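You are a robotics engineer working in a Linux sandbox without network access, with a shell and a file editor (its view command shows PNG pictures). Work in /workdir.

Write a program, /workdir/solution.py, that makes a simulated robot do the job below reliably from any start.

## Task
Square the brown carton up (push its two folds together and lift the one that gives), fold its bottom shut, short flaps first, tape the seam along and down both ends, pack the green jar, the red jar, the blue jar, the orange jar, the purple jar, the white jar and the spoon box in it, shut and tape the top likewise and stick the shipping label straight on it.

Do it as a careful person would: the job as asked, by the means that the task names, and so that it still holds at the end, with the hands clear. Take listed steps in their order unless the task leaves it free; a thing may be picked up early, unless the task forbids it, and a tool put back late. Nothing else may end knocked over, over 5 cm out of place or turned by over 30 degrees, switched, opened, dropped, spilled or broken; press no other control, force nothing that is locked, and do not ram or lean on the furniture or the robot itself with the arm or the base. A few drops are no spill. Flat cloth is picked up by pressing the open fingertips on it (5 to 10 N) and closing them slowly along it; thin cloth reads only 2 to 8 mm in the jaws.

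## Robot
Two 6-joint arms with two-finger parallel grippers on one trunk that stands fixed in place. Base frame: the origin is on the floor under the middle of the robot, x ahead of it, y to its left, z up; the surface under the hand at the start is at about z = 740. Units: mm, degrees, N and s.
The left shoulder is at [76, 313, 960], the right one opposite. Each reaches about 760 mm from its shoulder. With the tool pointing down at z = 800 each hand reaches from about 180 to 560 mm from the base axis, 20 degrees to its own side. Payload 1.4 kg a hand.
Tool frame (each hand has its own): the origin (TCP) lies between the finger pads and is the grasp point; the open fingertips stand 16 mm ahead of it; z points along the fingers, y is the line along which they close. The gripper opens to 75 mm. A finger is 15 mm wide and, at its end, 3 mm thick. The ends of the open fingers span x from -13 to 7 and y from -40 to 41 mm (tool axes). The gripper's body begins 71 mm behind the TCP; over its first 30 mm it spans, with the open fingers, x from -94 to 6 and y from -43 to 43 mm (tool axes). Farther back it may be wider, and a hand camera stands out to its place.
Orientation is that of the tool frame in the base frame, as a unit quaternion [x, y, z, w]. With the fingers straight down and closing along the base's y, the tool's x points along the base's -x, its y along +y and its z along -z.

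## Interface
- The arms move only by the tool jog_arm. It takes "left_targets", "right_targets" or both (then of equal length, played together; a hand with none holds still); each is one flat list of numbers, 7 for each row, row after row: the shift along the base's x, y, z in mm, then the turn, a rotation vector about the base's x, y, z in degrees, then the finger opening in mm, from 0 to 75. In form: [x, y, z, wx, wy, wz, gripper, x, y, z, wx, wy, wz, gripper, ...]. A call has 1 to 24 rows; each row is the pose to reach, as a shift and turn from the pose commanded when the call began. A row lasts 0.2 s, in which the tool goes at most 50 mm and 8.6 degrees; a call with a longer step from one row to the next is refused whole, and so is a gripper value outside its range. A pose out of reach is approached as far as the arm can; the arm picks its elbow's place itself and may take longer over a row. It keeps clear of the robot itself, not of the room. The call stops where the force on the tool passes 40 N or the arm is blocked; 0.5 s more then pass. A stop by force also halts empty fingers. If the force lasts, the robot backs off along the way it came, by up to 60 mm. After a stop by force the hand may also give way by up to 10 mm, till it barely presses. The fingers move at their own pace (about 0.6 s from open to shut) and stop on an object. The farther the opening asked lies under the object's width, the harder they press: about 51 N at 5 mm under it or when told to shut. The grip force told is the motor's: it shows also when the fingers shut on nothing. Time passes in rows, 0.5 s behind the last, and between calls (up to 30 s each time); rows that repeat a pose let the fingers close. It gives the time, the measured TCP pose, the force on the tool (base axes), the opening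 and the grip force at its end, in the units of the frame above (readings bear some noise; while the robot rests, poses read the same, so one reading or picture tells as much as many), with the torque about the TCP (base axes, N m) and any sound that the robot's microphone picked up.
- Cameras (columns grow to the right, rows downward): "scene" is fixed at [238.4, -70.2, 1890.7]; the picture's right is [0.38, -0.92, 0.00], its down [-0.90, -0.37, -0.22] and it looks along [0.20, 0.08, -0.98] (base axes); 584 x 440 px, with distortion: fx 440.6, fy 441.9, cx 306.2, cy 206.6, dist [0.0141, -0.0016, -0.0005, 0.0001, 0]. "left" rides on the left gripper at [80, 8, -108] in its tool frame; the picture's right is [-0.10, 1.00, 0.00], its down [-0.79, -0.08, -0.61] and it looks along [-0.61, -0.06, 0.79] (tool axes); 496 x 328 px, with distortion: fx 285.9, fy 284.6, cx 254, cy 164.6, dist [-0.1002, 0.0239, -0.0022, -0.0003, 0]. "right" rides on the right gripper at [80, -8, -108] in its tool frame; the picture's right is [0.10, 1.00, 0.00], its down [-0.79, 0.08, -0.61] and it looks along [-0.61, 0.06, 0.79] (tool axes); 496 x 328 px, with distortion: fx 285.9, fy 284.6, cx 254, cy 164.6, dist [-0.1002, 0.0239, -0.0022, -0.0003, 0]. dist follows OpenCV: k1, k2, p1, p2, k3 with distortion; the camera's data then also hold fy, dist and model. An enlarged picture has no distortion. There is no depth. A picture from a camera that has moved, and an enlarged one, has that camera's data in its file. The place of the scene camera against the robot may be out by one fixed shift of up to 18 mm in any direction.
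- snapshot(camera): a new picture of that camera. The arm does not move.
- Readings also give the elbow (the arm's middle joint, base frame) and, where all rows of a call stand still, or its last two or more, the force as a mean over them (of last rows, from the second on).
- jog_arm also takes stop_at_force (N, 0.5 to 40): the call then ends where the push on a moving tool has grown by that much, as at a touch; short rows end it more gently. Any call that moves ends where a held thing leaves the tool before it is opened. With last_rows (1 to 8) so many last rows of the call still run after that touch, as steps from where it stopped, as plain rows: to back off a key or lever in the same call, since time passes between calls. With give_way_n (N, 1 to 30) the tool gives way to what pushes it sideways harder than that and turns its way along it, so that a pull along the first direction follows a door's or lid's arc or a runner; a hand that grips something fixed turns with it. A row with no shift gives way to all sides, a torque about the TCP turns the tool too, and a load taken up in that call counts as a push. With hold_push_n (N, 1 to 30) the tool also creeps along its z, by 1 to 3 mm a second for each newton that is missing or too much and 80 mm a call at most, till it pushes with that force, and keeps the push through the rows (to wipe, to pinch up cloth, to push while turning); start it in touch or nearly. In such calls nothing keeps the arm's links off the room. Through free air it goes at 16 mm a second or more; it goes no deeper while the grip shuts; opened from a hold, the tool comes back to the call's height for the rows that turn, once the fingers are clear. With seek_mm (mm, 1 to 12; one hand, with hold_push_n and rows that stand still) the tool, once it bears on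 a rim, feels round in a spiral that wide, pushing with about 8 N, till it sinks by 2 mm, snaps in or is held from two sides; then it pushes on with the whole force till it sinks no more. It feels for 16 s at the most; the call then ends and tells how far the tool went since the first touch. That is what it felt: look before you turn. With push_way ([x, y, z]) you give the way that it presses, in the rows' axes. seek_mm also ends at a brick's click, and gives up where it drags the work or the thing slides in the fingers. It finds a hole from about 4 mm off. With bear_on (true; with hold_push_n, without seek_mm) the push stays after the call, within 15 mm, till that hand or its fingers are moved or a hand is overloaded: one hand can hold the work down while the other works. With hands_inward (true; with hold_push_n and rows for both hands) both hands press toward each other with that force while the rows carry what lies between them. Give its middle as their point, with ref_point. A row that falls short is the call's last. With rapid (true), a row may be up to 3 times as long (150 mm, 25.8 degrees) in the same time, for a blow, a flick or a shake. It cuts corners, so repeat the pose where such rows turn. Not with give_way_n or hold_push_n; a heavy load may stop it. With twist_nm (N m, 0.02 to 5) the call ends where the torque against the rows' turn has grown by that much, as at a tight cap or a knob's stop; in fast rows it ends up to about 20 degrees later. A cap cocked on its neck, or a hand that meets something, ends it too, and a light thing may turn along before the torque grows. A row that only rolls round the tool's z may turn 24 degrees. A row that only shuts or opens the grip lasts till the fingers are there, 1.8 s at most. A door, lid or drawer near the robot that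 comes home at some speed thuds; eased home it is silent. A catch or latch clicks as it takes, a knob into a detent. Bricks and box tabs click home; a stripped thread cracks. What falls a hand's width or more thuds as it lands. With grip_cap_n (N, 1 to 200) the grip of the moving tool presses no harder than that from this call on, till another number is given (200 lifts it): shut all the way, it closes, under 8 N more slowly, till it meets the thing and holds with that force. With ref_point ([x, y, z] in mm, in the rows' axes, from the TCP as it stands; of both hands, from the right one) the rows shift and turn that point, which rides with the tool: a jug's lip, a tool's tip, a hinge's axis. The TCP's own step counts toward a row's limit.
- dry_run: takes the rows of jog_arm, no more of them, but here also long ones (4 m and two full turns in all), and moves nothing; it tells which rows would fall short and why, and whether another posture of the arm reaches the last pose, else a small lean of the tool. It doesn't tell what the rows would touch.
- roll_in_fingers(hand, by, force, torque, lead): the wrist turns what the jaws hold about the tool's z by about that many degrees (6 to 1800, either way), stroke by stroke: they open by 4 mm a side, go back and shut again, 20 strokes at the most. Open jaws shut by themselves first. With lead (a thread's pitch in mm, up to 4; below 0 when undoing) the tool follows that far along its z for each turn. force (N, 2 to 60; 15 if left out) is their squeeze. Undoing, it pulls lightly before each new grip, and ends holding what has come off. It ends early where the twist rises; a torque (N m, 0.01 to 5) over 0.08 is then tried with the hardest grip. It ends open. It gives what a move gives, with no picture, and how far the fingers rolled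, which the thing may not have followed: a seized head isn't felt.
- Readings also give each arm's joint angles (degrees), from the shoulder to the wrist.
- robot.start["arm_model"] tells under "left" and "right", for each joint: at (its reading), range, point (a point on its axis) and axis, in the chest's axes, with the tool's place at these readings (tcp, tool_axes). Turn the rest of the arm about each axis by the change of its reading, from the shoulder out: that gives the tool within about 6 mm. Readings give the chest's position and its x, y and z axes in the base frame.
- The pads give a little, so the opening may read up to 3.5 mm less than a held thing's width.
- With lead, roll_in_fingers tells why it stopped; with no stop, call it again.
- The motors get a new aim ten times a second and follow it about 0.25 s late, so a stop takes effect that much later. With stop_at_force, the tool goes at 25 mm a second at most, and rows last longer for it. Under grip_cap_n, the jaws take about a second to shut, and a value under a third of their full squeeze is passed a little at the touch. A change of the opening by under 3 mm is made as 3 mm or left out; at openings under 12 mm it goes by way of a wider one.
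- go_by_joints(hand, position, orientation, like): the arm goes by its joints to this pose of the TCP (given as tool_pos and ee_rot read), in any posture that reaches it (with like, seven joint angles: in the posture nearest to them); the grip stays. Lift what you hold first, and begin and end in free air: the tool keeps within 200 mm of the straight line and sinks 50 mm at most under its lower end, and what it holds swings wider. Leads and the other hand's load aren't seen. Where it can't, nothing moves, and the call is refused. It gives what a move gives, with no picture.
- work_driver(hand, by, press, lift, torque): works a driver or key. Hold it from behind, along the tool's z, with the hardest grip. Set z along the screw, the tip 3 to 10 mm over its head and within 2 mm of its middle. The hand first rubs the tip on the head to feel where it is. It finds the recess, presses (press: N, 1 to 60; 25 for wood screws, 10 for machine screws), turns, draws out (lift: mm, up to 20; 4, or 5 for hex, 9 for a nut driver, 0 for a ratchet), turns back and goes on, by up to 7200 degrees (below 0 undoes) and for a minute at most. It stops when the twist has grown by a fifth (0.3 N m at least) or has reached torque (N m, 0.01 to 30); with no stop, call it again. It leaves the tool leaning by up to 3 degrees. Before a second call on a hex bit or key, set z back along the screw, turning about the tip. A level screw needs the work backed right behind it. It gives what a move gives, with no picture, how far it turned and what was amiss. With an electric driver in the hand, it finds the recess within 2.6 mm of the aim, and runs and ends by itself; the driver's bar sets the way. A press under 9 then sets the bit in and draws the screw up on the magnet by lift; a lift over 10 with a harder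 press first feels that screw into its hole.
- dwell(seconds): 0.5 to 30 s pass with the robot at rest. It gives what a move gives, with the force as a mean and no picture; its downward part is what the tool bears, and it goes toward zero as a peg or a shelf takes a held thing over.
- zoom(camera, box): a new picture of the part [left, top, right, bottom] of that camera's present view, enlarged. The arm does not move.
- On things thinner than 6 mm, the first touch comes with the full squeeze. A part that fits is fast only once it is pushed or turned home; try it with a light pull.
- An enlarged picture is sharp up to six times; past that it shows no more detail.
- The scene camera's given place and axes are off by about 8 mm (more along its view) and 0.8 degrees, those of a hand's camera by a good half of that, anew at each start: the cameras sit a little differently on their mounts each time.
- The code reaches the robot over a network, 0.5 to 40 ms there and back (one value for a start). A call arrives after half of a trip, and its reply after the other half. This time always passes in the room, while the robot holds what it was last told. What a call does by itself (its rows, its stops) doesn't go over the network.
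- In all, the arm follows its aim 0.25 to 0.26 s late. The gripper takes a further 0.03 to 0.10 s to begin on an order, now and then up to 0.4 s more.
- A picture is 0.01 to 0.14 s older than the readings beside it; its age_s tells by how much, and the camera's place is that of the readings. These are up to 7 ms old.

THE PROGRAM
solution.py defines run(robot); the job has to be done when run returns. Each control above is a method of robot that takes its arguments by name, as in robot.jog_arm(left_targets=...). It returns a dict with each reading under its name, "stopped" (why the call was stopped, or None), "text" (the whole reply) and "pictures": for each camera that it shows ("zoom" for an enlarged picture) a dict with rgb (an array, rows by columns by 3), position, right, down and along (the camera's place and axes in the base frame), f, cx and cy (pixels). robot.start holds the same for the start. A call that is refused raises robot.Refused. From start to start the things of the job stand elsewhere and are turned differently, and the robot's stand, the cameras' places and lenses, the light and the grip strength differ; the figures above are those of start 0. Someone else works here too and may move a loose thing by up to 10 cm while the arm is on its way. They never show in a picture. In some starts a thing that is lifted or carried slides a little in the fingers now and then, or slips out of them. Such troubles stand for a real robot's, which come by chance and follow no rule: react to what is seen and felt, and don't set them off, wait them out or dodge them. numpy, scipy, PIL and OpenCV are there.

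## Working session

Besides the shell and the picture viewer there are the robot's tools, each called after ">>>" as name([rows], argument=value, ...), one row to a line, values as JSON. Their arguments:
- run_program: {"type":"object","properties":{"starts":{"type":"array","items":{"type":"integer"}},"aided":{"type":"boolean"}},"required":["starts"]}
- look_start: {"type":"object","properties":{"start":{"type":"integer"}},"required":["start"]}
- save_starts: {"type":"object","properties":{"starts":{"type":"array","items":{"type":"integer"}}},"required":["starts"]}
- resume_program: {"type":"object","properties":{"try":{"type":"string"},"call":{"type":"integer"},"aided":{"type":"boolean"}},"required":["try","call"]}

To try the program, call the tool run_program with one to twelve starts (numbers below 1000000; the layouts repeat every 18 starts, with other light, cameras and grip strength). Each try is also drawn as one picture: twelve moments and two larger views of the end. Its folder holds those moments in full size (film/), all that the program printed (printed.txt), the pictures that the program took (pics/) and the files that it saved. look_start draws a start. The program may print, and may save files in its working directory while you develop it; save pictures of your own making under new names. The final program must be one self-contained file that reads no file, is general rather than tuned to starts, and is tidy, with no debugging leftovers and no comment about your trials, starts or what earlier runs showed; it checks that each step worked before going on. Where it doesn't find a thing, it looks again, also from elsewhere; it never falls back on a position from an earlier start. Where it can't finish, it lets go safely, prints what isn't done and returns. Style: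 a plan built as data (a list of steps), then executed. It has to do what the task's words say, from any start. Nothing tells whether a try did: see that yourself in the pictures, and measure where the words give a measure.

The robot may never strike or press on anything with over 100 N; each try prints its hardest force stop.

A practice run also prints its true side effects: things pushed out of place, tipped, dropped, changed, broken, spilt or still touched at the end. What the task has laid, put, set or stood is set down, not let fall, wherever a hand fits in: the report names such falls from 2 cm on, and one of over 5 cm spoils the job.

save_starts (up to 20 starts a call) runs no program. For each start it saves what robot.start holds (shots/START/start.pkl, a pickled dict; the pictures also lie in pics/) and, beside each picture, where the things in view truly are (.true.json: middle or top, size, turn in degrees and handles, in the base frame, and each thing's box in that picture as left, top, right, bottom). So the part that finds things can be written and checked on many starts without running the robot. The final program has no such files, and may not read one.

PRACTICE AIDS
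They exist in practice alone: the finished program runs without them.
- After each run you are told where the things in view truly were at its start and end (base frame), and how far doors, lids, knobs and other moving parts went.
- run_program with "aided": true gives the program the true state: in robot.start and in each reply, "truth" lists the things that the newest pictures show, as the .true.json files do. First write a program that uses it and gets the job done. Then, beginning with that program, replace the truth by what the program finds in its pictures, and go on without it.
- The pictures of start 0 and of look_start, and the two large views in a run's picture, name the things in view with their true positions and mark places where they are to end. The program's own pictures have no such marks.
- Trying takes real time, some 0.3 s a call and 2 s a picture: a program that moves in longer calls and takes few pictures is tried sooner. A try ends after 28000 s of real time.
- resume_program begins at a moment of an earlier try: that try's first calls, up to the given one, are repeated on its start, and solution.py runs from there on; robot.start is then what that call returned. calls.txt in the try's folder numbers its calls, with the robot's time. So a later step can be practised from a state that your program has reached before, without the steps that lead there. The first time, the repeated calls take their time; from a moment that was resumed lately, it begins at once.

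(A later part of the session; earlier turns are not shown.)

```bash
cd /workdir; cat src/m_fold.py
```

```text
# ---------------------------------------------------------------------------------------------
# Squaring, turning and folding the carton
# ---------------------------------------------------------------------------------------------

# Stages of squaring: opening angle, squeezing force, slide to the right, lift of the left fold.
SQUEEZE = ((2, 0, 0, 0), (2, 19, 0, 0), (8, 19, 0, 0), (16, 19, 0, 0), (30, 19, 0, 0), (30, 13, 0, 0), (40, 9, 0, 4),
           (50, 7, 0, 14), (60, 5.5, 0, 26), (70, 4.5, 60, 28), (80, 4, 130, 28), (92, 3.5, 130, 12),
           (104, 3, 130, 0))
TOO_LOW, TOO_HIGH = 1, -1
CAGE = 34
PRESS_SPOTS = (-100, -85, -70, -57, -33, -17, 0, 17, 33, 57, 70, 85, 100)


def inset(x):
    """How far the edge of the flat sleeve stands back at this place: the flaps are narrower."""
    return CARD * (np.abs(x) > LONG_WALL / 2)


def cage_point(angle, lean):
    """Where the lower fingertip goes: on the fold at first, later with the corner between the jaws."""
    share = np.clip((angle - 30) / 40, 0, 1)
    rise = 0.7 + share * (CARD - CAGE * sin(lean) - 0.7)
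    steep = np.maximum(angle, 70)
    return right_fold(angle) + vec(0, -share * (CARD + rise * cos(steep)) / sin(steep), rise)


Squaring = namedtuple('Squaring', 'left left_contact right over rest')
CAGE_CONTACT = vec(-3, -CAGE / 2, TIP)


def plan_square(cell):
    """Ways for both hands to open the sleeve from where it stands and to over-fold it."""
    angle, _, slide, lift = np.array(SQUEEZE, float).T
    base, angle = cell.sleeve, np.maximum(angle, cell.opened)
    slide = slide * np.clip(at(inv(cell.flat), place(base))[1] / slide[-1] + 1, 0, 1)
    bases = base @ shift(0, -slide - LONG / 2, 0) @ rot(X, atan2(lift, LONG)) @ shift(0, LONG / 2, 0)
    rest, early = base @ shift(0, -slide[-1], 0), np.clip((60 - angle) / 30, 0, 1)

    c = choices(x=PRESS_SPOTS, lean=(24, 30), late=(36, 48), out=(0, 14), spin=(0, 25, 50))
    lean = c.lean + (c.late - c.lean) * np.clip((angle - 55) / 35, 0, 1)
    attitude = rot(X, -lean) @ rot(Y, -c.out) @ rot(Z, c.spin) @ DOWN
    tip_corners = vec(np.array([-5, -5, 6, 6]), np.array([-3, 3, -3, 3]), TIP)
    tips = along(attitude[:, :1], tip_corners)
    lead = np.exp(-tips[..., 1:2]) / np.exp(-tips[..., 1:2]).sum(1, keepdims=True)
    contact = (lead * tip_corners).sum(1, keepdims=True)
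    height = np.maximum(2.8, 0.7 + along(attitude[:, :1], contact)[..., 2] - tips[..., 2].min(1, keepdims=True))
    lefts = shift(at(bases, vec(c.x, LONG / 2 - inset(c.x) * early, height)) - place(base)) @ base
    lefts = cell.options('left', lefts @ attitude @ shift(-contact), 0, np.abs(c.x + 10) / 150 + (height - 2.8) / 3,
                         without=['carton'], touched=sleeve_solids(bases, angle))
    if not lefts:
        return -np.inf, None
    left, left_x = lefts[0], c.x[lefts[0].number, 0]

    c = choices(x=PRESS_SPOTS, lean=(16, 22), out=(0, 8, 16))
    attitude = rot(X, c.lean) @ rot(Y, -c.out) @ DOWN @ shift(-CAGE_CONTACT)
    rights = bases @ shift(cage_point(angle, c.lean) + vec(c.x, inset(c.x) * early, 0)) @ attitude
    overs = rest @ shift(cage_point(vec(100, 112, 120, 128, OVERFOLD), c.lean) + vec(c.x, 0, 0)) @ attitude
    joint, free = cell.room('right', rights, CAGE, without=['carton'])
    joint = np.minimum(joint, joint_room(cell.arms['right'].joints_for(overs)).min(-1))
    cost = np.abs(c.x - left_x) / 150 + np.abs(c.x + 10) / 300 + c.out / 100 + inset(c.x) / 5
    score, n = top(zip(merit(joint, free) - cost.ravel(), itertools.count()))
    return weakest(left.merit, score), Squaring(left.way, contact[left.number, 0], rights[n], overs[n], rest)


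def tip_heights(squeezes):
    """How far to raise the two fingertips after these failed squeezes: too high slips, too low tilts the sleeve."""
    steps = np.where(np.diff(squeezes, prepend=squeezes[:1]), 0.7, 1.4)
    return (0, -0.5, 0, 1.5)[len(squeezes) % 4], np.clip(steps @ squeezes, -4, 4)


def square_up(cell):
    """Opens the flat sleeve, carries it clear of the goods and over-folds it so that it stays square."""
    left, right, base = cell.arms['left'], cell.arms['right'], cell.sleeve
    ways = best(plan_square(cell))
    left.contact, right.contact = ways.left_contact, CAGE_CONTACT
    line = unit(at(ways.left, left.contact) - at(ways.right, right.contact)) * np.array(SQUEEZE)[:, 1:2]
    flat = cell.opened < 15

    def stand(away, up=(0, 0)):
        return {'left': Aim(shift(along(base, away * Y) + up[0] * Z) @ ways.left[0], 0),
                'right': Aim(shift(along(base, -away * Y) + up[1] * Z) @ ways.right[0], CAGE)}

    def squeeze(*stages, up=(0, 0)):
        cell.move(speed=14, hold=1,
                  left=[Aim(shift(up[0] * Z) @ ways.left[k], 0, -line[k]) for k in stages],
                  right=[Aim(shift(up[1] * Z) @ ways.right[k], CAGE, line[k]) for k in stages])
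        cell.st(f'squeezed{stages}'); cell.ang()  #dbg
        return norm(at(left.pose, left.contact) - at(right.pose, right.contact))

    for hand, aim in stand(6 if flat else 20, (70, 70)).items():
        cell.travel(hand, aim.pose, aim.opening)
    expect_unmoved(cell)
    for _ in range(4):
        up = tip_heights(cell.squeezes)
        print('tips', up)  #dbg
        cell.move(speed=18, hold=1, **stand(6 if flat else 20, up))
        cell.move(hold=1, **stand(-1.5, up))
        if not flat:
            break
        if 'FAKE' in globals(): break  #dbg
        length = squeeze(1, up=up)
        expect(norm(right.push()) > 8, 'the hands missed the folds')
        shrunk, slipped = length - squeeze(2, 3, 4, 5, up=up), norm(right.push()) < 5
        print('shrunk', round(shrunk, 1))  #dbg
        if shrunk > 3 and not slipped:
            break
        cell.squeezes.append(TOO_HIGH if slipped else TOO_LOW)
        expect(not slipped, 'a fingertip slipped over the fold')
        squeeze(3, 2, 1, 0, up=up)
    else:
        raise Trouble('the sleeve did not open')
    cell.set_sleeve(base, 30)
    squeeze(6, 7, 8)
    expect(norm(right.push()) > 2.3, 'the sleeve fell shut again')
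    squeeze(9, 10)
    squeeze(11, 12)
    cell.set_sleeve(ways.rest, 90)
    cell.move(hold=1, right=Aim(None, CAGE, line[-1] - 5 * Z))
    cell.press('right', -Z, 7, most=5)
    cell.st('held'); cell.ang()  #dbg
    cell.move(left=[Aim(shift(along(base, step)) @ ways.left[-1]) for step in ((0, 25, 30), (0, 100, 130))])
    cell.move(speed=14, right=[Aim(pose, CAGE, -4 * Z) for pose in ways.over[1:]])
    cell.press('right', -Z, 7)
    cell.call('dwell', seconds=4)
    cell.st('over'); cell.ang()  #dbg
    cell.move(speed=14, right=[Aim(shift(0, 0, 3) @ pose) for pose in (*ways.over[-2::-1], ways.right[-2])]
              + [Aim(shift(along(base, (0, -25, 45))) @ ways.right[-2])])
    left.contact = right.contact = TIP * Z
    cell.st('released'); cell.zoom_at(place(ways.rest), 400); cell.ang()  #dbg
    cell.go_home(*HANDS)
    cell.snap('scene'); cell.ang()  #dbg


def tipping_angle(start, goal):
    return wrap(atan2(*goal[2, 1:3]) - atan2(*start[2, 1:3]))


def turning_angle(start, goal):
    return wrap(heading(goal) - heading(start))


def hug_force(cell):
    return 12 if cell.packed else 11


def sinking(cell, boxes):
    """How far the box would reach into the table at these poses."""
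    return TABLE - carried(boxes, box_outline(extent(cell.upper), extent(cell.lower)))[..., 2].min(-1)


def slides(cell):
    """A packed box is too heavy to lift, and spread flaps leave no hold high enough on it."""
    return bool(cell.packed) or min(cell.upper) < -25


def carry_way(cell, goal):
    """The poses of a carried box, and of the frame in which the hands pinch it.

    They pinch it where it will hang the right way up. A box that is tipped over may swing ahead between
    the fingertips, so they turn less than it should.
    """
    tipping, up, shares = tipping_angle(cell.box, goal), goal[2, :3], np.linspace(0, 1, 5)
    rim = 5 if slides(cell) else 27 if (cell.upper if up[2] > 0 else cell.lower)[0] > 20 else 34
    pinch = shift(up * vec(0, 45, rim) + abs(up[1]) * (extent(cell.upper) - extent(cell.lower)) / 7 * Z)
    landing = place(goal) + np.cross(Z, along(goal, X)) * tipping / 7.5
    flight = (shift(np.linspace(place(cell.box), landing, 5)) @ rot(Z, shares * turning_angle(cell.box, goal))
              @ shift(-place(cell.box)) @ cell.box @ rot(X, shares * tipping))
    swung = flight @ pinch @ rot(X, tipping * shares * vec(-0.15, 0, 0.25)[:, None]) @ inv(pinch)
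    flight = shift(0, 0, sinking(cell, swung).max(0) + (0 if slides(cell) else 18 - abs(tipping) / 12)) @ flight
    boxes = np.array([cell.box, *flight, goal])
    return boxes, boxes @ pinch @ rot(X, -0.15 * tipping * np.r_[0, shares, 1])


def hug_options(cell, hand, side, boxes, pinches):
    """Ways for the edge of a hand's shut fingertips to press on this wall all along a carry."""
    c = choices(spin=range(0, 360, 10), tilt=(-56, -46, -32, 32, 46, 56))
    grasp = (shift((SHORT if side in LONG_FLAPS else LONG) / 2 + CARD, 0, 0) @ rot(Y, -90) @ rot(Z, c.spin)
             @ rot(X, c.tilt) @ shift(-1, -3 * np.sign(c.tilt), -TIP))
    arm, walls, off = cell.arms[hand], pinches @ rot(Z, 90 * side), shift(18, 0, 0)
    joints = arm.joints_for(walls[::2] @ grasp)
    strained = joint_room(joints + arm.lead(joints, -hug_force(cell) * along(walls[::2], X))).min(-1)
    return cell.options(hand, np.array([walls[0] @ off, *walls, walls[-1] @ off]) @ grasp, 0,
                        np.where(strained > -2, np.maximum(0, 3 - strained) / 5, np.inf), without=['carton'],
                        touched=box_solids(np.array([boxes[0], *boxes, boxes[-1]]), cell.upper, cell.lower))


def plan_carry(cell, goal):
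    """The merit of a carry, and the box's way with each hand's wall and grip.

    The hands take the end walls or, if the box stays upright, the long ones; a sliding box also off the middle.
    """
    boxes, pinches = carry_way(cell, goal)
    swept = carried(boxes, box_outline(extent(cell.upper), extent(cell.lower)))
    room, plans = gap(swept, cell.solids('table', 'carton')), []
    if (room[2:] < min(8, room[0] - 2)).any():
        return -np.inf, None
    upright = min(cell.box[2, 2], goal[2, 2]) > 0.5
    cost = max(0, 1 - room[2:].min() / 25) + abs(turning_angle(cell.box, goal) * tipping_angle(cell.box, goal)) / 9000
    for offset, pair in itertools.product((0, -45, 45)[:3 if slides(cell) else 1], (SHORT_FLAPS, LONG_FLAPS)[:1 + upright]):
        sides, spots = sides_by_hand(boxes[3], pair), pinches @ shift(along(rot(Z, 90 * pair[0]), offset * Y))
        right = hug_options(cell, 'right', sides['right'], boxes, spots)
        score, grips = cell.pair(right and hug_options(cell, 'left', sides['left'], boxes, spots), right)
        plans.append((score - cost - abs(offset) / 200, (boxes, sides, grips)))
        if score > GOOD:
            break
    return top(plans)


def carry(cell, goal):
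    """Takes the box between the fingertips of both hands to another pose on the table."""
    way, sides, grips = best(plan_carry(cell, goal))
    print('carry', I(place(goal)), I(heading(goal)), sides, [grips[h].merit.round(2) for h in HANDS])  #dbg
    for hand in HANDS:
        cell.travel(hand, grips[hand].way[0], 0)
    expect_unmoved(cell)
    cell.or_else = [cell.supposed(box=goal)]
    aims = {hand: [Aim(pose, 0, -hug_force(cell) * along(box @ rot(Z, 90 * sides[hand]), X))
                   for pose, box in zip(grips[hand].way[1:], way)] for hand in HANDS}
    cell.move(speed=12, **{hand: [Aim(aims[hand][0].pose), aims[hand][0]] for hand in HANDS})
    cell.move(speed=18, hold=1, **{hand: aims[hand][1:-1] for hand in HANDS})
    cell.st('carried'); cell.snap('scene'); cell.ang()  #dbg
    cell.move(speed=10, hold=1, **{hand: aims[hand][-1] for hand in HANDS})
    cell.st('carried'); cell.snap('scene'); cell.ang()  #dbg
    cell.move(speed=15, **{hand: [Aim(pose) for pose in grips[hand].way[-2:]] for hand in HANDS})
    tipping = tipping_angle(cell.box, goal)
    mishaps = goal @ rot(X, (-tipping, tipping)) if abs(tipping) > 45 else []
    or_else = [cell.supposed(box=shift(0, 0, sinking(cell, pose)) @ pose) for pose in mishaps]
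    cell.set_box(goal)
    cell.or_else = or_else
    cell.go_home(*HANDS)


def flap_ways(box, side, angles, offset=0, face=1, opening=0, radius=48, stances=None):
    """Ways for a fingertip to push one flap through these angles, and their costs; each begins off the flap.

    It pushes on the outer face (`face` 1) or the inner one (-1). Open fingers straddle the wall.
    """
    flaps = rot(X, -np.array([angles[0], *angles], float))
    c = stances or choices(spin=range(0, 360, 180 if opening else 30), lean=range(-30, 46, 15),
                           tilt=range(-45, 46, 15), yaw=(0,))
    finger = vec(1, np.where(c.spin < 180, 1, -1), 1)
    edges = finger * (FINGER_EDGES + opening / 2 * Y)
    edges = edges if opening else np.concatenate([edges, edges * vec(1, -1, 1)], 1)
    skin = -CARD * (face > 0)
    poses = (shift(at(flaps, vec(offset, skin, radius))) @ rot(Z, c.yaw) @ rot(X, face * c.lean) @ rot(Y, c.tilt)
             @ rot(Z, c.spin) @ DOWN @ shift(-finger * vec(1, opening / 2, TIP)))
    local = at((inv(flaps) @ poses)[:, :, None], edges[:, None])
    sunk = np.where(local[..., 2] < FLAP, face * (local[..., 1] - skin), 0).max(-1)
    back = sunk + 16 * (np.arange(len(flaps)) == 0)
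    cost = norm(vec(c.lean, c.tilt, c.yaw)).ravel() / 300 + sunk.max(-1) / 60
    return hinge(box, side) @ shift(-face * back[..., None] * along(flaps, Y)) @ poses, cost


def flap_options(cell, hand, poses, opening, cost, moving, own):
    """The feasible ones of such ways, with the flaps `moving` by them, the hand's `own` among these."""
    solids = box_solids(cell.box, [moving.get(side, angle) for side, angle in enumerate(cell.upper)])[:8]
    return cell.options(hand, poses, opening, cost, without=['carton'], pushed=[solids[side] for side in own],
                        touched=[solid for side, solid in enumerate(solids) if side not in own])


def sides_by_hand(box, sides):
    """Which of two opposite flaps each hand takes."""
    left_first = place(hinge(box, sides[0]))[1] > place(hinge(box, sides[1]))[1]
    return dict(zip(HANDS, sides if left_first else sides[::-1]))


Fold = namedtuple('Fold', 'pair angles rest face opening radius')
OVERFOLD_SHORT = Fold(SHORT_FLAPS, (15, 30, 50, 70, 90, 110, 130, 145, 160), 88, 1, 62, 46)
SHUT_LONG = Fold(LONG_FLAPS, (8, 16, 25, 38, 52, 64, 77, 90), 49, 1, 0, 62)
SPREAD_SHORT = Fold(SHORT_FLAPS, (-15, -35, -55, -75, -95), -50, -1, 0, 55)
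RAISE_SHORT = Fold(SHORT_FLAPS, (-35, -15, 5, 22, 40), 4, 1, 0, 55)
TUCK_SHORT = Fold(SHORT_FLAPS, (15, 40, 65, 85, 96), 90, 1, 0, 55)


def fold_angles(cell, fold):
    """The angles of a fold, beginning where the flap stands that has the longer way."""
    behind = fold.face * min(fold.face * cell.upper[side] for side in fold.pair)
    return np.r_[behind, fold.face * np.maximum(fold.face * np.array(fold.angles), fold.face * behind + 2)]


def folded(cell, fold):
    """How the upper flaps should stand after a fold."""
    return [fold.rest if side in fold.pair else angle for side, angle in enumerate(cell.upper)]


def plan_flaps(cell, fold):
    """Ways for both hands to push two opposite flaps at once, in line with each other."""
    angles, plans = fold_angles(cell, fold), []
    moving = {side: np.r_[angles[0], angles] for side in fold.pair}
    for offset in (0, -35, 35):
        options = {}
        for hand, side in sides_by_hand(cell.box, fold.pair).items():
            poses, cost = flap_ways(cell.box, side, angles, offset if side < 2 else -offset,
                                    fold.face, fold.opening, fold.radius)
            options[hand] = flap_options(cell, hand, poses, fold.opening, cost, moving, [side])
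        score, ways = cell.pair(**options)
        plans.append((score - abs(offset) / 300, ways))
        if score > GOOD:
            break
    return top(plans)


def flap_aims(cell, side, poses, angles):
    """The aims that take a flap through these angles; a crease resists evenly once it yields."""
    angles, rest, crease = np.array(angles, float), cell.upper[side], hinge(cell.box, side)
    radius = norm(at(inv(crease) @ poses[-1], TIP * Z)[1:])
    way = np.sign(angles[-1] - angles[0])
    bent = way * np.clip(way * (angles - rest) / (13 + abs(rest) / 2), 0, 1)
    pushes = CREASE_TORQUE * (LONG if side in LONG_FLAPS else SHORT) / radius * bent
    pushes[-1] += 4 * (side in LONG_FLAPS)
    normals = along(crease @ rot(X, -angles), Y)
    return [Aim(pose, None, push * normal) for pose, push, normal in zip(poses, pushes, normals)]


def push_flaps(cell, fold):
    """Both hands push two opposite flaps and let them spring back.

    A long flap that is well ahead of the other goes first and is held down, to keep the box in place.
    """
    sides, ways, angles = sides_by_hand(cell.box, fold.pair), best(plan_flaps(cell, fold)), fold_angles(cell, fold)
    print('flaps', [ways[h].merit.round(2) for h in HANDS])  #dbg
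    for hand in HANDS:
        cell.travel(hand, ways[hand].way[0], fold.opening)
    expect_unmoved(cell)
    cell.ang('before')  #dbg
    aims = {hand: flap_aims(cell, sides[hand], ways[hand].way[1:], angles) for hand in HANDS}
    for hand in HANDS:
        if fold is SHUT_LONG and cell.upper[sides[hand]] > cell.upper[sides[OTHER[hand]]] + 30:
            cell.move(speed=14, **{hand: [*aims.pop(hand), Aim(None, None, -10 * Z)]})
            cell.st('anchor'); cell.snap('scene'); cell.ang()  #dbg
    cell.move(speed=12, hold=6, **aims)
    cell.st('pushed'); cell.snap('scene'); cell.ang()  #dbg
    back = 1 + np.flatnonzero(fold.face * (angles - fold.rest) > -15)[::-1]
    cell.move(speed=14, **{hand: [*map(Aim, ways[hand].way[back]), Aim(shift(0, 0, 60) @ ways[hand].way[back[-1]])]
                           for hand in HANDS})
    cell.set_box(upper=folded(cell, fold))
    cell.go_home(*HANDS)


# One hand can hold both short flaps: its fingertips on the far one, the roots of its fingers on the
# near one. Stages of getting there: way from the near crease, height, and the hand's lean.
BRIDGING, BRIDGE_SPAN = ((110, 3, 30), (160, 3, 30), (162, -6, 42)), 118
TRAPPED = 6


def plan_tuck(cell):
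    """Ways for one hand to bridge the short flaps, and for the other to help and then fold a long flap."""
    sides, plans = sides_by_hand(cell.box, SHORT_FLAPS), []
    angles, shutting = fold_angles(cell, TUCK_SHORT), fold_angles(cell, SHUT_LONG)
    folding = np.r_[angles[0], angles, [97] * len(BRIDGING)]
    way, height, lean = np.array(BRIDGING, float).T
    for hand, long in itertools.product(HANDS, LONG_FLAPS):
        helper, crease = OTHER[hand], hinge(cell.box, sides[hand])
        toward = np.sign(at(inv(crease), place(hinge(cell.box, long)))[0])
        c = choices(spin=(270,), lean=lean[:1], tilt=(0,), yaw=toward * np.array((-4, 0, 6, 12)))
        offset = -25 * toward - BRIDGE_SPAN * sin(c.yaw)
        poses, cost = flap_ways(cell.box, sides[hand], angles, offset, radius=55, stances=c)
        bridge = (crease @ shift(offset, way, CARD + height) @ rot(Z, c.yaw) @ rot(X, lean) @ rot(Z, c.spin)
                  @ DOWN @ shift(5, 0, -TIP))
        moving = {side: folding for side in SHORT_FLAPS}
        bridges = flap_options(cell, hand, np.concatenate([poses, bridge], 1), 0, cost, moving, SHORT_FLAPS)
        poses, cost = flap_ways(cell.box, sides[helper], angles, -32 * toward, radius=45)
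        holds = flap_options(cell, helper, poses[:, np.minimum(range(len(folding)), len(angles))], 0, cost,
                             moving, [sides[helper]])
        score, ways = cell.pair(**{hand: bridges, helper: holds})
        if ways:
            moving = {0: 90, 2: 90, long: np.r_[shutting[0], shutting]}
            poses, cost = flap_ways(cell.box, long, shutting, radius=64)
            still = cell.arms[hand].balls(ways[hand].way[-1], 0)
            apart = arms_apart(arm_balls(helper, poses[:, :TRAPPED + 1:2], 0), still).min(-1)
            cost = cost + np.where(apart > 4, np.maximum(0, 1 - apart / 25), np.inf)
            plans += [(weakest(score, push.merit), (hand, long, ways, push))
                      for push in flap_options(cell, helper, poses, 0, cost, moving, [long])[:1]]
    return top(plans)


def tuck_flaps(cell):
    """Folds the short flaps over the goods and traps them under one long flap."""
    bridger, long, ways, push = best(plan_tuck(cell))
    helper, angles = OTHER[bridger], fold_angles(cell, TUCK_SHORT)
    print('tuck', bridger, long, [w.merit.round(2) for w in (*ways.values(), push)])  #dbg
    for hand in HANDS:
        cell.travel(hand, ways[hand].way[0], 0)
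    expect_unmoved(cell)
    cell.move(speed=12, hold=1, **{hand: flap_aims(cell, side, ways[hand].way[1:], angles)
                                   for hand, side in sides_by_hand(cell.box, SHORT_FLAPS).items()})
    cell.st(); cell.snap('scene'); cell.ang()  #dbg
    cell.move(speed=12, hold=1, **{bridger: [Aim(pose, 0, -force * Z)
                                            for pose, force in zip(ways[bridger].way[-3:], (1, 1, 5))]})
    cell.st(); cell.snap('scene'); cell.ang()  #dbg
    cell.set_box(upper=folded(cell, TUCK_SHORT))
    cell.move(speed=14, **{helper: [Aim(None), Aim(shift(0, 0, 50) @ ways[helper].way[-1])]})
    cell.travel(helper, push.way[0])
    cell.st(); cell.snap('scene'); cell.ang()  #dbg
    aims = flap_aims(cell, long, push.way[1:], fold_angles(cell, SHUT_LONG))
    cell.move(speed=10, hold=1, **{helper: aims[:TRAPPED]})
    cell.st(); cell.snap('scene'); cell.ang()  #dbg
    cell.move(speed=14, **{bridger: [Aim(None), Aim(shift(0, 0, 100) @ ways[bridger].way[-1])]})
    cell.go_home(bridger)
    cell.move(speed=10, hold=6, **{helper: aims[TRAPPED:]})
    cell.st(); cell.snap('scene'); cell.ang()  #dbg
    cell.move(speed=14, **{helper: [*map(Aim, push.way[:TRAPPED - 2:-1]), Aim(shift(0, 0, 60) @ push.way[TRAPPED])]})
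    cell.set_box(upper=folded(cell, SHUT_LONG._replace(pair=[long])))
    cell.go_home(helper)
```

```bash
cd /workdir; cat src/q_steps.py src/r_plan.py
```

```text
# ---------------------------------------------------------------------------------------------
# Making room. What a step needs is told by a function that gives its merit in a supposed cell.
# ---------------------------------------------------------------------------------------------

Stand = namedtuple('Stand', 'x y yaw suits enough', defaults=(GOOD - 0.2,))


def make_room(cell, suits):
    """Sets those goods aside that stand in the way of a step."""
    away = loose(cell)
    wanted = min(FAIR, suits(cell.supposed(away)) - 0.3)
    expect(np.isfinite(wanted), 'there is no room for the hands')
    if suits(cell) >= wanted:
        return
    for name in away[::-1]:
        if suits(cell.supposed(set(away) - {name})) >= wanted:
            away.remove(name)

    def harmless(pose):
        then, before = cell.supposed(away), cell.supposed(['carton'])
        after = before.supposed()
        for supposed in (then, after):
            supposed.set_thing(name, pose)
        return (all(reach_merit(after, other) >= min(1.5, reach_merit(before, other)) for other in loose(cell))
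                and suits(then) >= wanted)

    while away:
        name = away.pop()
        find_item(cell, name)
        move_item(cell, name, harmless)


def box_spots(cell, stand, tipping):
    """Free poses for the box, tipped by this angle, and their costs, which grow away from the wished stand."""
    attitude = rot(X, tipping) @ rot(Z, -heading(cell.box)) @ shift(-place(cell.box)) @ cell.box
    outline = carried(attitude, box_outline(extent(cell.upper), extent(cell.lower)))
    c = choices(x=range(300, 541, 20), y=range(-160, 161, 20), yaw=stand.yaw + np.arange(-24, 25, 8))
    spots = on_table(c.x, c.y, c.yaw)[:, 0] @ shift(0, 0, -outline[:, 2].min())
    balls = carried(spots, outline[::2])
    room = gap(balls, cell.solids('table', 'carton'))
    walls = carried(spots @ attitude, box_outline(LONG_WALL / 2, LONG_WALL / 2))
    overhang = np.maximum(0, 8 - cell.inside_table(walls).min(-1))
    costs = (norm(vec(c.x - stand.x, c.y - stand.y, 4 * (c.yaw - stand.yaw)))[:, 0] / 400
             + np.maximum(0, 0.6 - room / 80) + overhang / 40)
    usable = (room > 12) & (overhang < 40)
    return spots[usable] @ attitude, costs[usable]


def move_merit(cell, stand, spot):
    score = stand.suits(cell.supposed(box=spot))
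    return weakest(score, plan_carry(cell, spot)[0]) if np.isfinite(score) else score


def best_spot(cell, stand, tipping, suits):
    """The best pose found for the box; the longer the search, the less it asks for."""
    plans = []
    for spot, cost in itertools.islice(varied(*box_spots(cell, stand, tipping)), 36):
        plans.append((suits(spot) - cost / 2, spot))
        if top(plans)[0] > GOOD - len(plans) / 20:
            break
    return top(plans)


def plan_stand(cell, stand, tipping=0):
    return best_spot(cell, stand, tipping, partial(move_merit, cell, stand))


def by_way_of(cell, stand):
    """A stand half way to a good one, for a box that cannot be carried there in one go."""
    goal = best(best_spot(cell, stand, 0, lambda spot: stand.suits(cell.supposed(box=spot))))
    middle = blend(cell.box, goal, 0.5)
    return Stand(*place(middle)[:2], heading(middle), lambda then: plan_carry(then, goal)[0])


def move_box(cell, stand, to_beat, tipping=0, clearing=True):
    """Carries the box to a stand, unless no move has more merit than `to_beat`; `clearing` lets it move goods aside."""
    score, spot = top([(to_beat, None), plan_stand(cell, stand, tipping)])
    if score < FAIR and clearing and loose(cell):
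        better, spot = top([(score + 0.4, spot), plan_stand(cell.supposed(loose(cell)), stand, tipping)])
        if better > score + 0.4:
            make_room(cell, lambda then: move_merit(then, stand, spot))
    print('stand', round(to_beat, 2), round(score, 2))  #dbg
    if spot is None:
        return False
    carry(cell, spot)
    meant = cell.box
    find_box(cell)
    expect(cell.box[2, :3] @ meant[2, :3] > 0.5, 'the carton did not tip over as it should')
    return True


def stand_box(cell, stand):
    """Has the box stand where a step can be done."""
    for enough in (stand.enough, stand.enough, 0.3, 0.3, 0):
        here = stand.suits(cell)
        if here > min(enough, stand.enough):
            return
        if not move_box(cell, stand, weakest(here, 2.2) + 0.1):
            if np.isfinite(here):
                return
            half_way = by_way_of(cell.supposed(loose(cell)), stand)
            expect(move_box(cell, half_way, -np.inf), 'there is no room for the carton')


def tipping_merit(cell):
    """The merit of tipping the box over where it stands."""
    spots, costs = box_spots(cell, Stand(*place(cell.box)[:2], 90, None), 90)
    return plan_carry(cell, spots[costs.argmin()])[0] if len(spots) else -np.inf


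def bottom_merit(cell):
    then = cell.supposed(upper=folded(cell, OVERFOLD_SHORT))
    return weakest(plan_flaps(cell, OVERFOLD_SHORT)[0], plan_flaps(then, SHUT_LONG)[0])


def item_merit(cell, name):
    return top((put.merit, None) for _, put in packing_ways(cell, name))[0]


def packing_merit(cell):
    """The merit of packing where the box stands; for the spoon box it can still be slid elsewhere."""
    spread = cell.supposed(upper=folded(cell, SPREAD_SHORT))
    score = weakest(*(item_merit(spread, name) for name in ITEMS[1::2]), max(0.7, item_merit(spread, SPOON_BOX)))
    if np.isfinite(score):
        score += min([0] + [max(-1.2, reach_merit(spread, name) - 2) for name in loose(cell)])
        score = weakest(score, plan_flaps(cell, SPREAD_SHORT)[0], plan_flaps(spread, RAISE_SHORT)[0])
    return score


ANYWHERE = Stand(400, 0, 90, lambda cell: 2)
FOR_TIPPING = Stand(400, 0, 90, tipping_merit)
FOR_FOLDING = Stand(400, -10, 98, bottom_merit, 0.8)
FOR_SHUTTING = Stand(410, -30, 110, lambda cell: plan_flaps(cell, SHUT_LONG)[0], 0.6)
FOR_TAPING = Stand(430, -70, 146, lambda cell: plan_tape(cell)[0])
FOR_PACKING = Stand(400, 0, 98, packing_merit, 0.7)
FOR_RAISING = Stand(400, 0, 98, lambda cell: plan_flaps(cell, RAISE_SHORT)[0], 0.3)
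FOR_TUCKING = Stand(410, -30, 110, lambda cell: plan_tuck(cell)[0])
FOR_LABELLING = Stand(420, -20, 110, lambda cell: plan_label(cell)[0])


# ---------------------------------------------------------------------------------------------
# The steps. Each ends with a look that shows whether it worked, and can be taken up again.
# ---------------------------------------------------------------------------------------------

def squaring_merit(cell, gun=None):
    """The merit of squaring the carton; with the gun lying at this pose and the goods left out, if one is given."""
    if gun is not None:
        cell = cell.supposed(loose(cell))
        cell.set_thing(GUN, gun)
    return plan_square(cell)[0]


def square(cell):
    find_sleeve(cell)
    if cell.opened < 80:
        if squaring_merit(cell, cell.poses[GUN]) < min(FAIR, squaring_merit(cell.supposed([GUN, *ITEMS])) - 0.3):
            find_gun(cell)
            park_gun(cell, partial(squaring_merit, cell))
        make_room(cell, squaring_merit)
        square_up(cell)
        find_sleeve(cell)
    expect(cell.opened > 80, 'the carton is not square')
    cell.set_box(cell.sleeve @ LYING)


def turn_up(cell, bottom, stand):
    """Tips the box over, away from the robot, until its bottom or its top is up."""
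    while cell.box[2, 2] < 0.5 or cell.bottom_up != bottom:
        goal = stand if cell.box[2, 2] < 0.5 else FOR_TIPPING
        if not move_box(cell, goal, FAIR, 90, clearing=False):
            stand_box(cell, FOR_TIPPING)
            expect(move_box(cell, goal, FAIR, 90, clearing=False) or move_box(cell, ANYWHERE, -np.inf, 90),
                   'there is no room to tip the carton')


def lag(cell, fold):
    """By how many degrees the flaps stand short of where a fold should leave them."""
    return max(fold.face * (fold.rest - cell.upper[side]) for side in fold.pair)


def fold_flaps(cell, fold, stand, slack=15):
    if lag(cell, fold) > slack:
        stand_box(cell, stand)
        push_flaps(cell, fold)
        find_box(cell)
    expect(lag(cell, fold) <= slack, 'the flaps did not go as far as they should')


def long_flaps_open(cell):
    return max(cell.upper[side] for side in LONG_FLAPS) < 28


def fold_bottom(cell):
    if long_flaps_open(cell):
        fold_flaps(cell, OVERFOLD_SHORT, FOR_FOLDING, 7)
    fold_flaps(cell, SHUT_LONG, FOR_SHUTTING)


def tape_seam(cell):
    if cell.bottom_up not in cell.taped:
        stand_box(cell, FOR_TAPING)
        find_gun(cell)
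        if gun_access(cell, cell.poses[GUN], TAPE_GRASP) < 0.3:
            park_gun(cell)
        take_gun(cell, TAPE_GRASP)
        tape(cell)
        lay_gun(cell, cell.poses[GUN])
        cell.go_home('right')
        find_box(cell)
    if not tape_shows(cell):
        cell.taped.remove(cell.bottom_up)
        cell.or_else = [cell.supposed(upper=folded(cell, SHUT_LONG))]
        raise Trouble('the tape does not lie on the seam')


def pack(cell, name):
    make_room(cell, lambda then: reach_merit(then.supposed(['carton']), name))
    stand_box(cell, FOR_PACKING._replace(suits=lambda then: min(item_merit(then, name), reach_merit(then, name))))
    find_item(cell, name)
    if norm(place(cell.poses[name] - packed_pose(cell, name))) > 30:
        pack_item(cell, name)
        find_box(cell)
        expect(shows_packed(cell, name), f'the {name} does not show in the carton')
    cell.packed[name] = planned_seat(name)
    del cell.things[name]
    follow_packed(cell)
    pack_rep(cell)  #dbg


def fold_top(cell):
    if long_flaps_open(cell):
        stand_box(cell, FOR_TUCKING)
        tuck_flaps(cell)
        find_box(cell)
    expect(lag(cell, TUCK_SHORT) < 30 and not long_flaps_open(cell), 'the short flaps are not under a long one')
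    fold_flaps(cell, SHUT_LONG, FOR_SHUTTING)


def label_box(cell):
    if cell.arms['right'].load.name != LABEL and not label_shows(cell, *label_goals(cell.box)):
        stand_box(cell, FOR_LABELLING)
        find_label(cell)
        expect(label_shows(cell, cell.poses[FEEDER]), 'there is no label on the feeder')
        take_label(cell)
    if cell.arms['right'].load.name == LABEL:
        stick_label(cell)
        find_box(cell)
    expect(label_shows(cell, *label_goals(cell.box)), 'the label does not show on the lid')


def return_gun(cell):
    stand_box(cell, ANYWHERE._replace(suits=lambda then: 1 + gun_access(then, cell.gun_home, TURN_GRASP)))
    find_gun(cell)
    take_gun(cell, TURN_GRASP)
    lay_gun(cell, cell.gun_home)
    find_gun(cell)
    expect(norm(place(cell.poses[GUN] - cell.gun_home)) < 20, 'the tape gun is not back in its place')


# ---------------------------------------------------------------------------------------------
# The plan, and carrying it out
# ---------------------------------------------------------------------------------------------

Step = namedtuple('Step', 'name action arguments', defaults=((),))
PLAN = [
    Step('measure the arms against the carton and the board', calibrate),
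    Step('find the things on the table', survey),
    Step('feel the height of the table', feel_table),
    Step('square the carton up', square),
    Step('stand it bottom up', turn_up, (True, FOR_FOLDING)),
    Step('fold the bottom shut', fold_bottom),
    Step('tape the bottom', tape_seam),
    Step('turn it right side up', turn_up, (False, FOR_PACKING)),
    Step('spread the short top flaps', fold_flaps, (SPREAD_SHORT, FOR_PACKING)),
    *(Step(f'pack the {name}', pack, (name,)) for name in ITEMS),
    Step('raise the short top flaps', fold_flaps, (RAISE_SHORT, FOR_RAISING)),
    Step('fold the top shut', fold_top),
    Step('tape the top', tape_seam),
    Step('stick the label on', label_box),
    Step('put the tape gun back', return_gun),
]
TRIES = 6


def let_go(cell, keep=None):
    """After trouble: sets down what the hands hold, except the thing `keep`, and takes them out of the way."""
    for arm in cell.arms.values():
        arm.aim, arm.force, arm.contact = arm.pose, np.zeros(3), TIP * Z
    for hand, arm in cell.arms.items():
        opening = arm.opening if arm.load.name else max(arm.opening, 8)
        with suppress(Trouble):
            cell.move(speed=12, **{hand: [Aim(None, opening), Aim(shift(0, 0, 30) @ arm.aim @ shift(0, 0, -15))]})
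    for hand in sorted(HANDS, key=lambda hand: bool(cell.arms[hand].load.name)):
        if cell.arms[hand].load.name not in (None, keep):
            put_back(cell, hand)
        cell.go_home(hand)


def start_over(cell):
    """After trouble: frees the hands, and looks again at the box and at the goods that were near them."""
    spots = np.array([place(arm.pose) for arm in cell.arms.values()])
    let_go(cell, keep=LABEL)
    if cell.box is not None:
        find_box(cell)
    for name in loose(cell):
        if norm(place(cell.poses[name]) - spots).min() < 150 and 'unknown' not in cell.things:
            with suppress(Trouble):
                find_item(cell, name)


def attempt(cell, step):
    """Tries a step several times, and tells whether it worked."""
    for number in range(TRIES):
        try:
            if number:
                start_over(cell)
            step.action(cell, *step.arguments)
            return True
        except Exception as trouble:
            print(f'{step.name}: {trouble}')
            cell.troubled()  #dbg
    return False


def run(robot):
    cell = Cell(robot)
    for number, step in enumerate(PLAN):
        if not attempt(cell, step):
            attempt(cell, Step('let go', let_go))
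            print('Not done:', '; '.join(step.name for step in PLAN[number:]))
            return
    print('The carton is packed, taped and labelled.')
```

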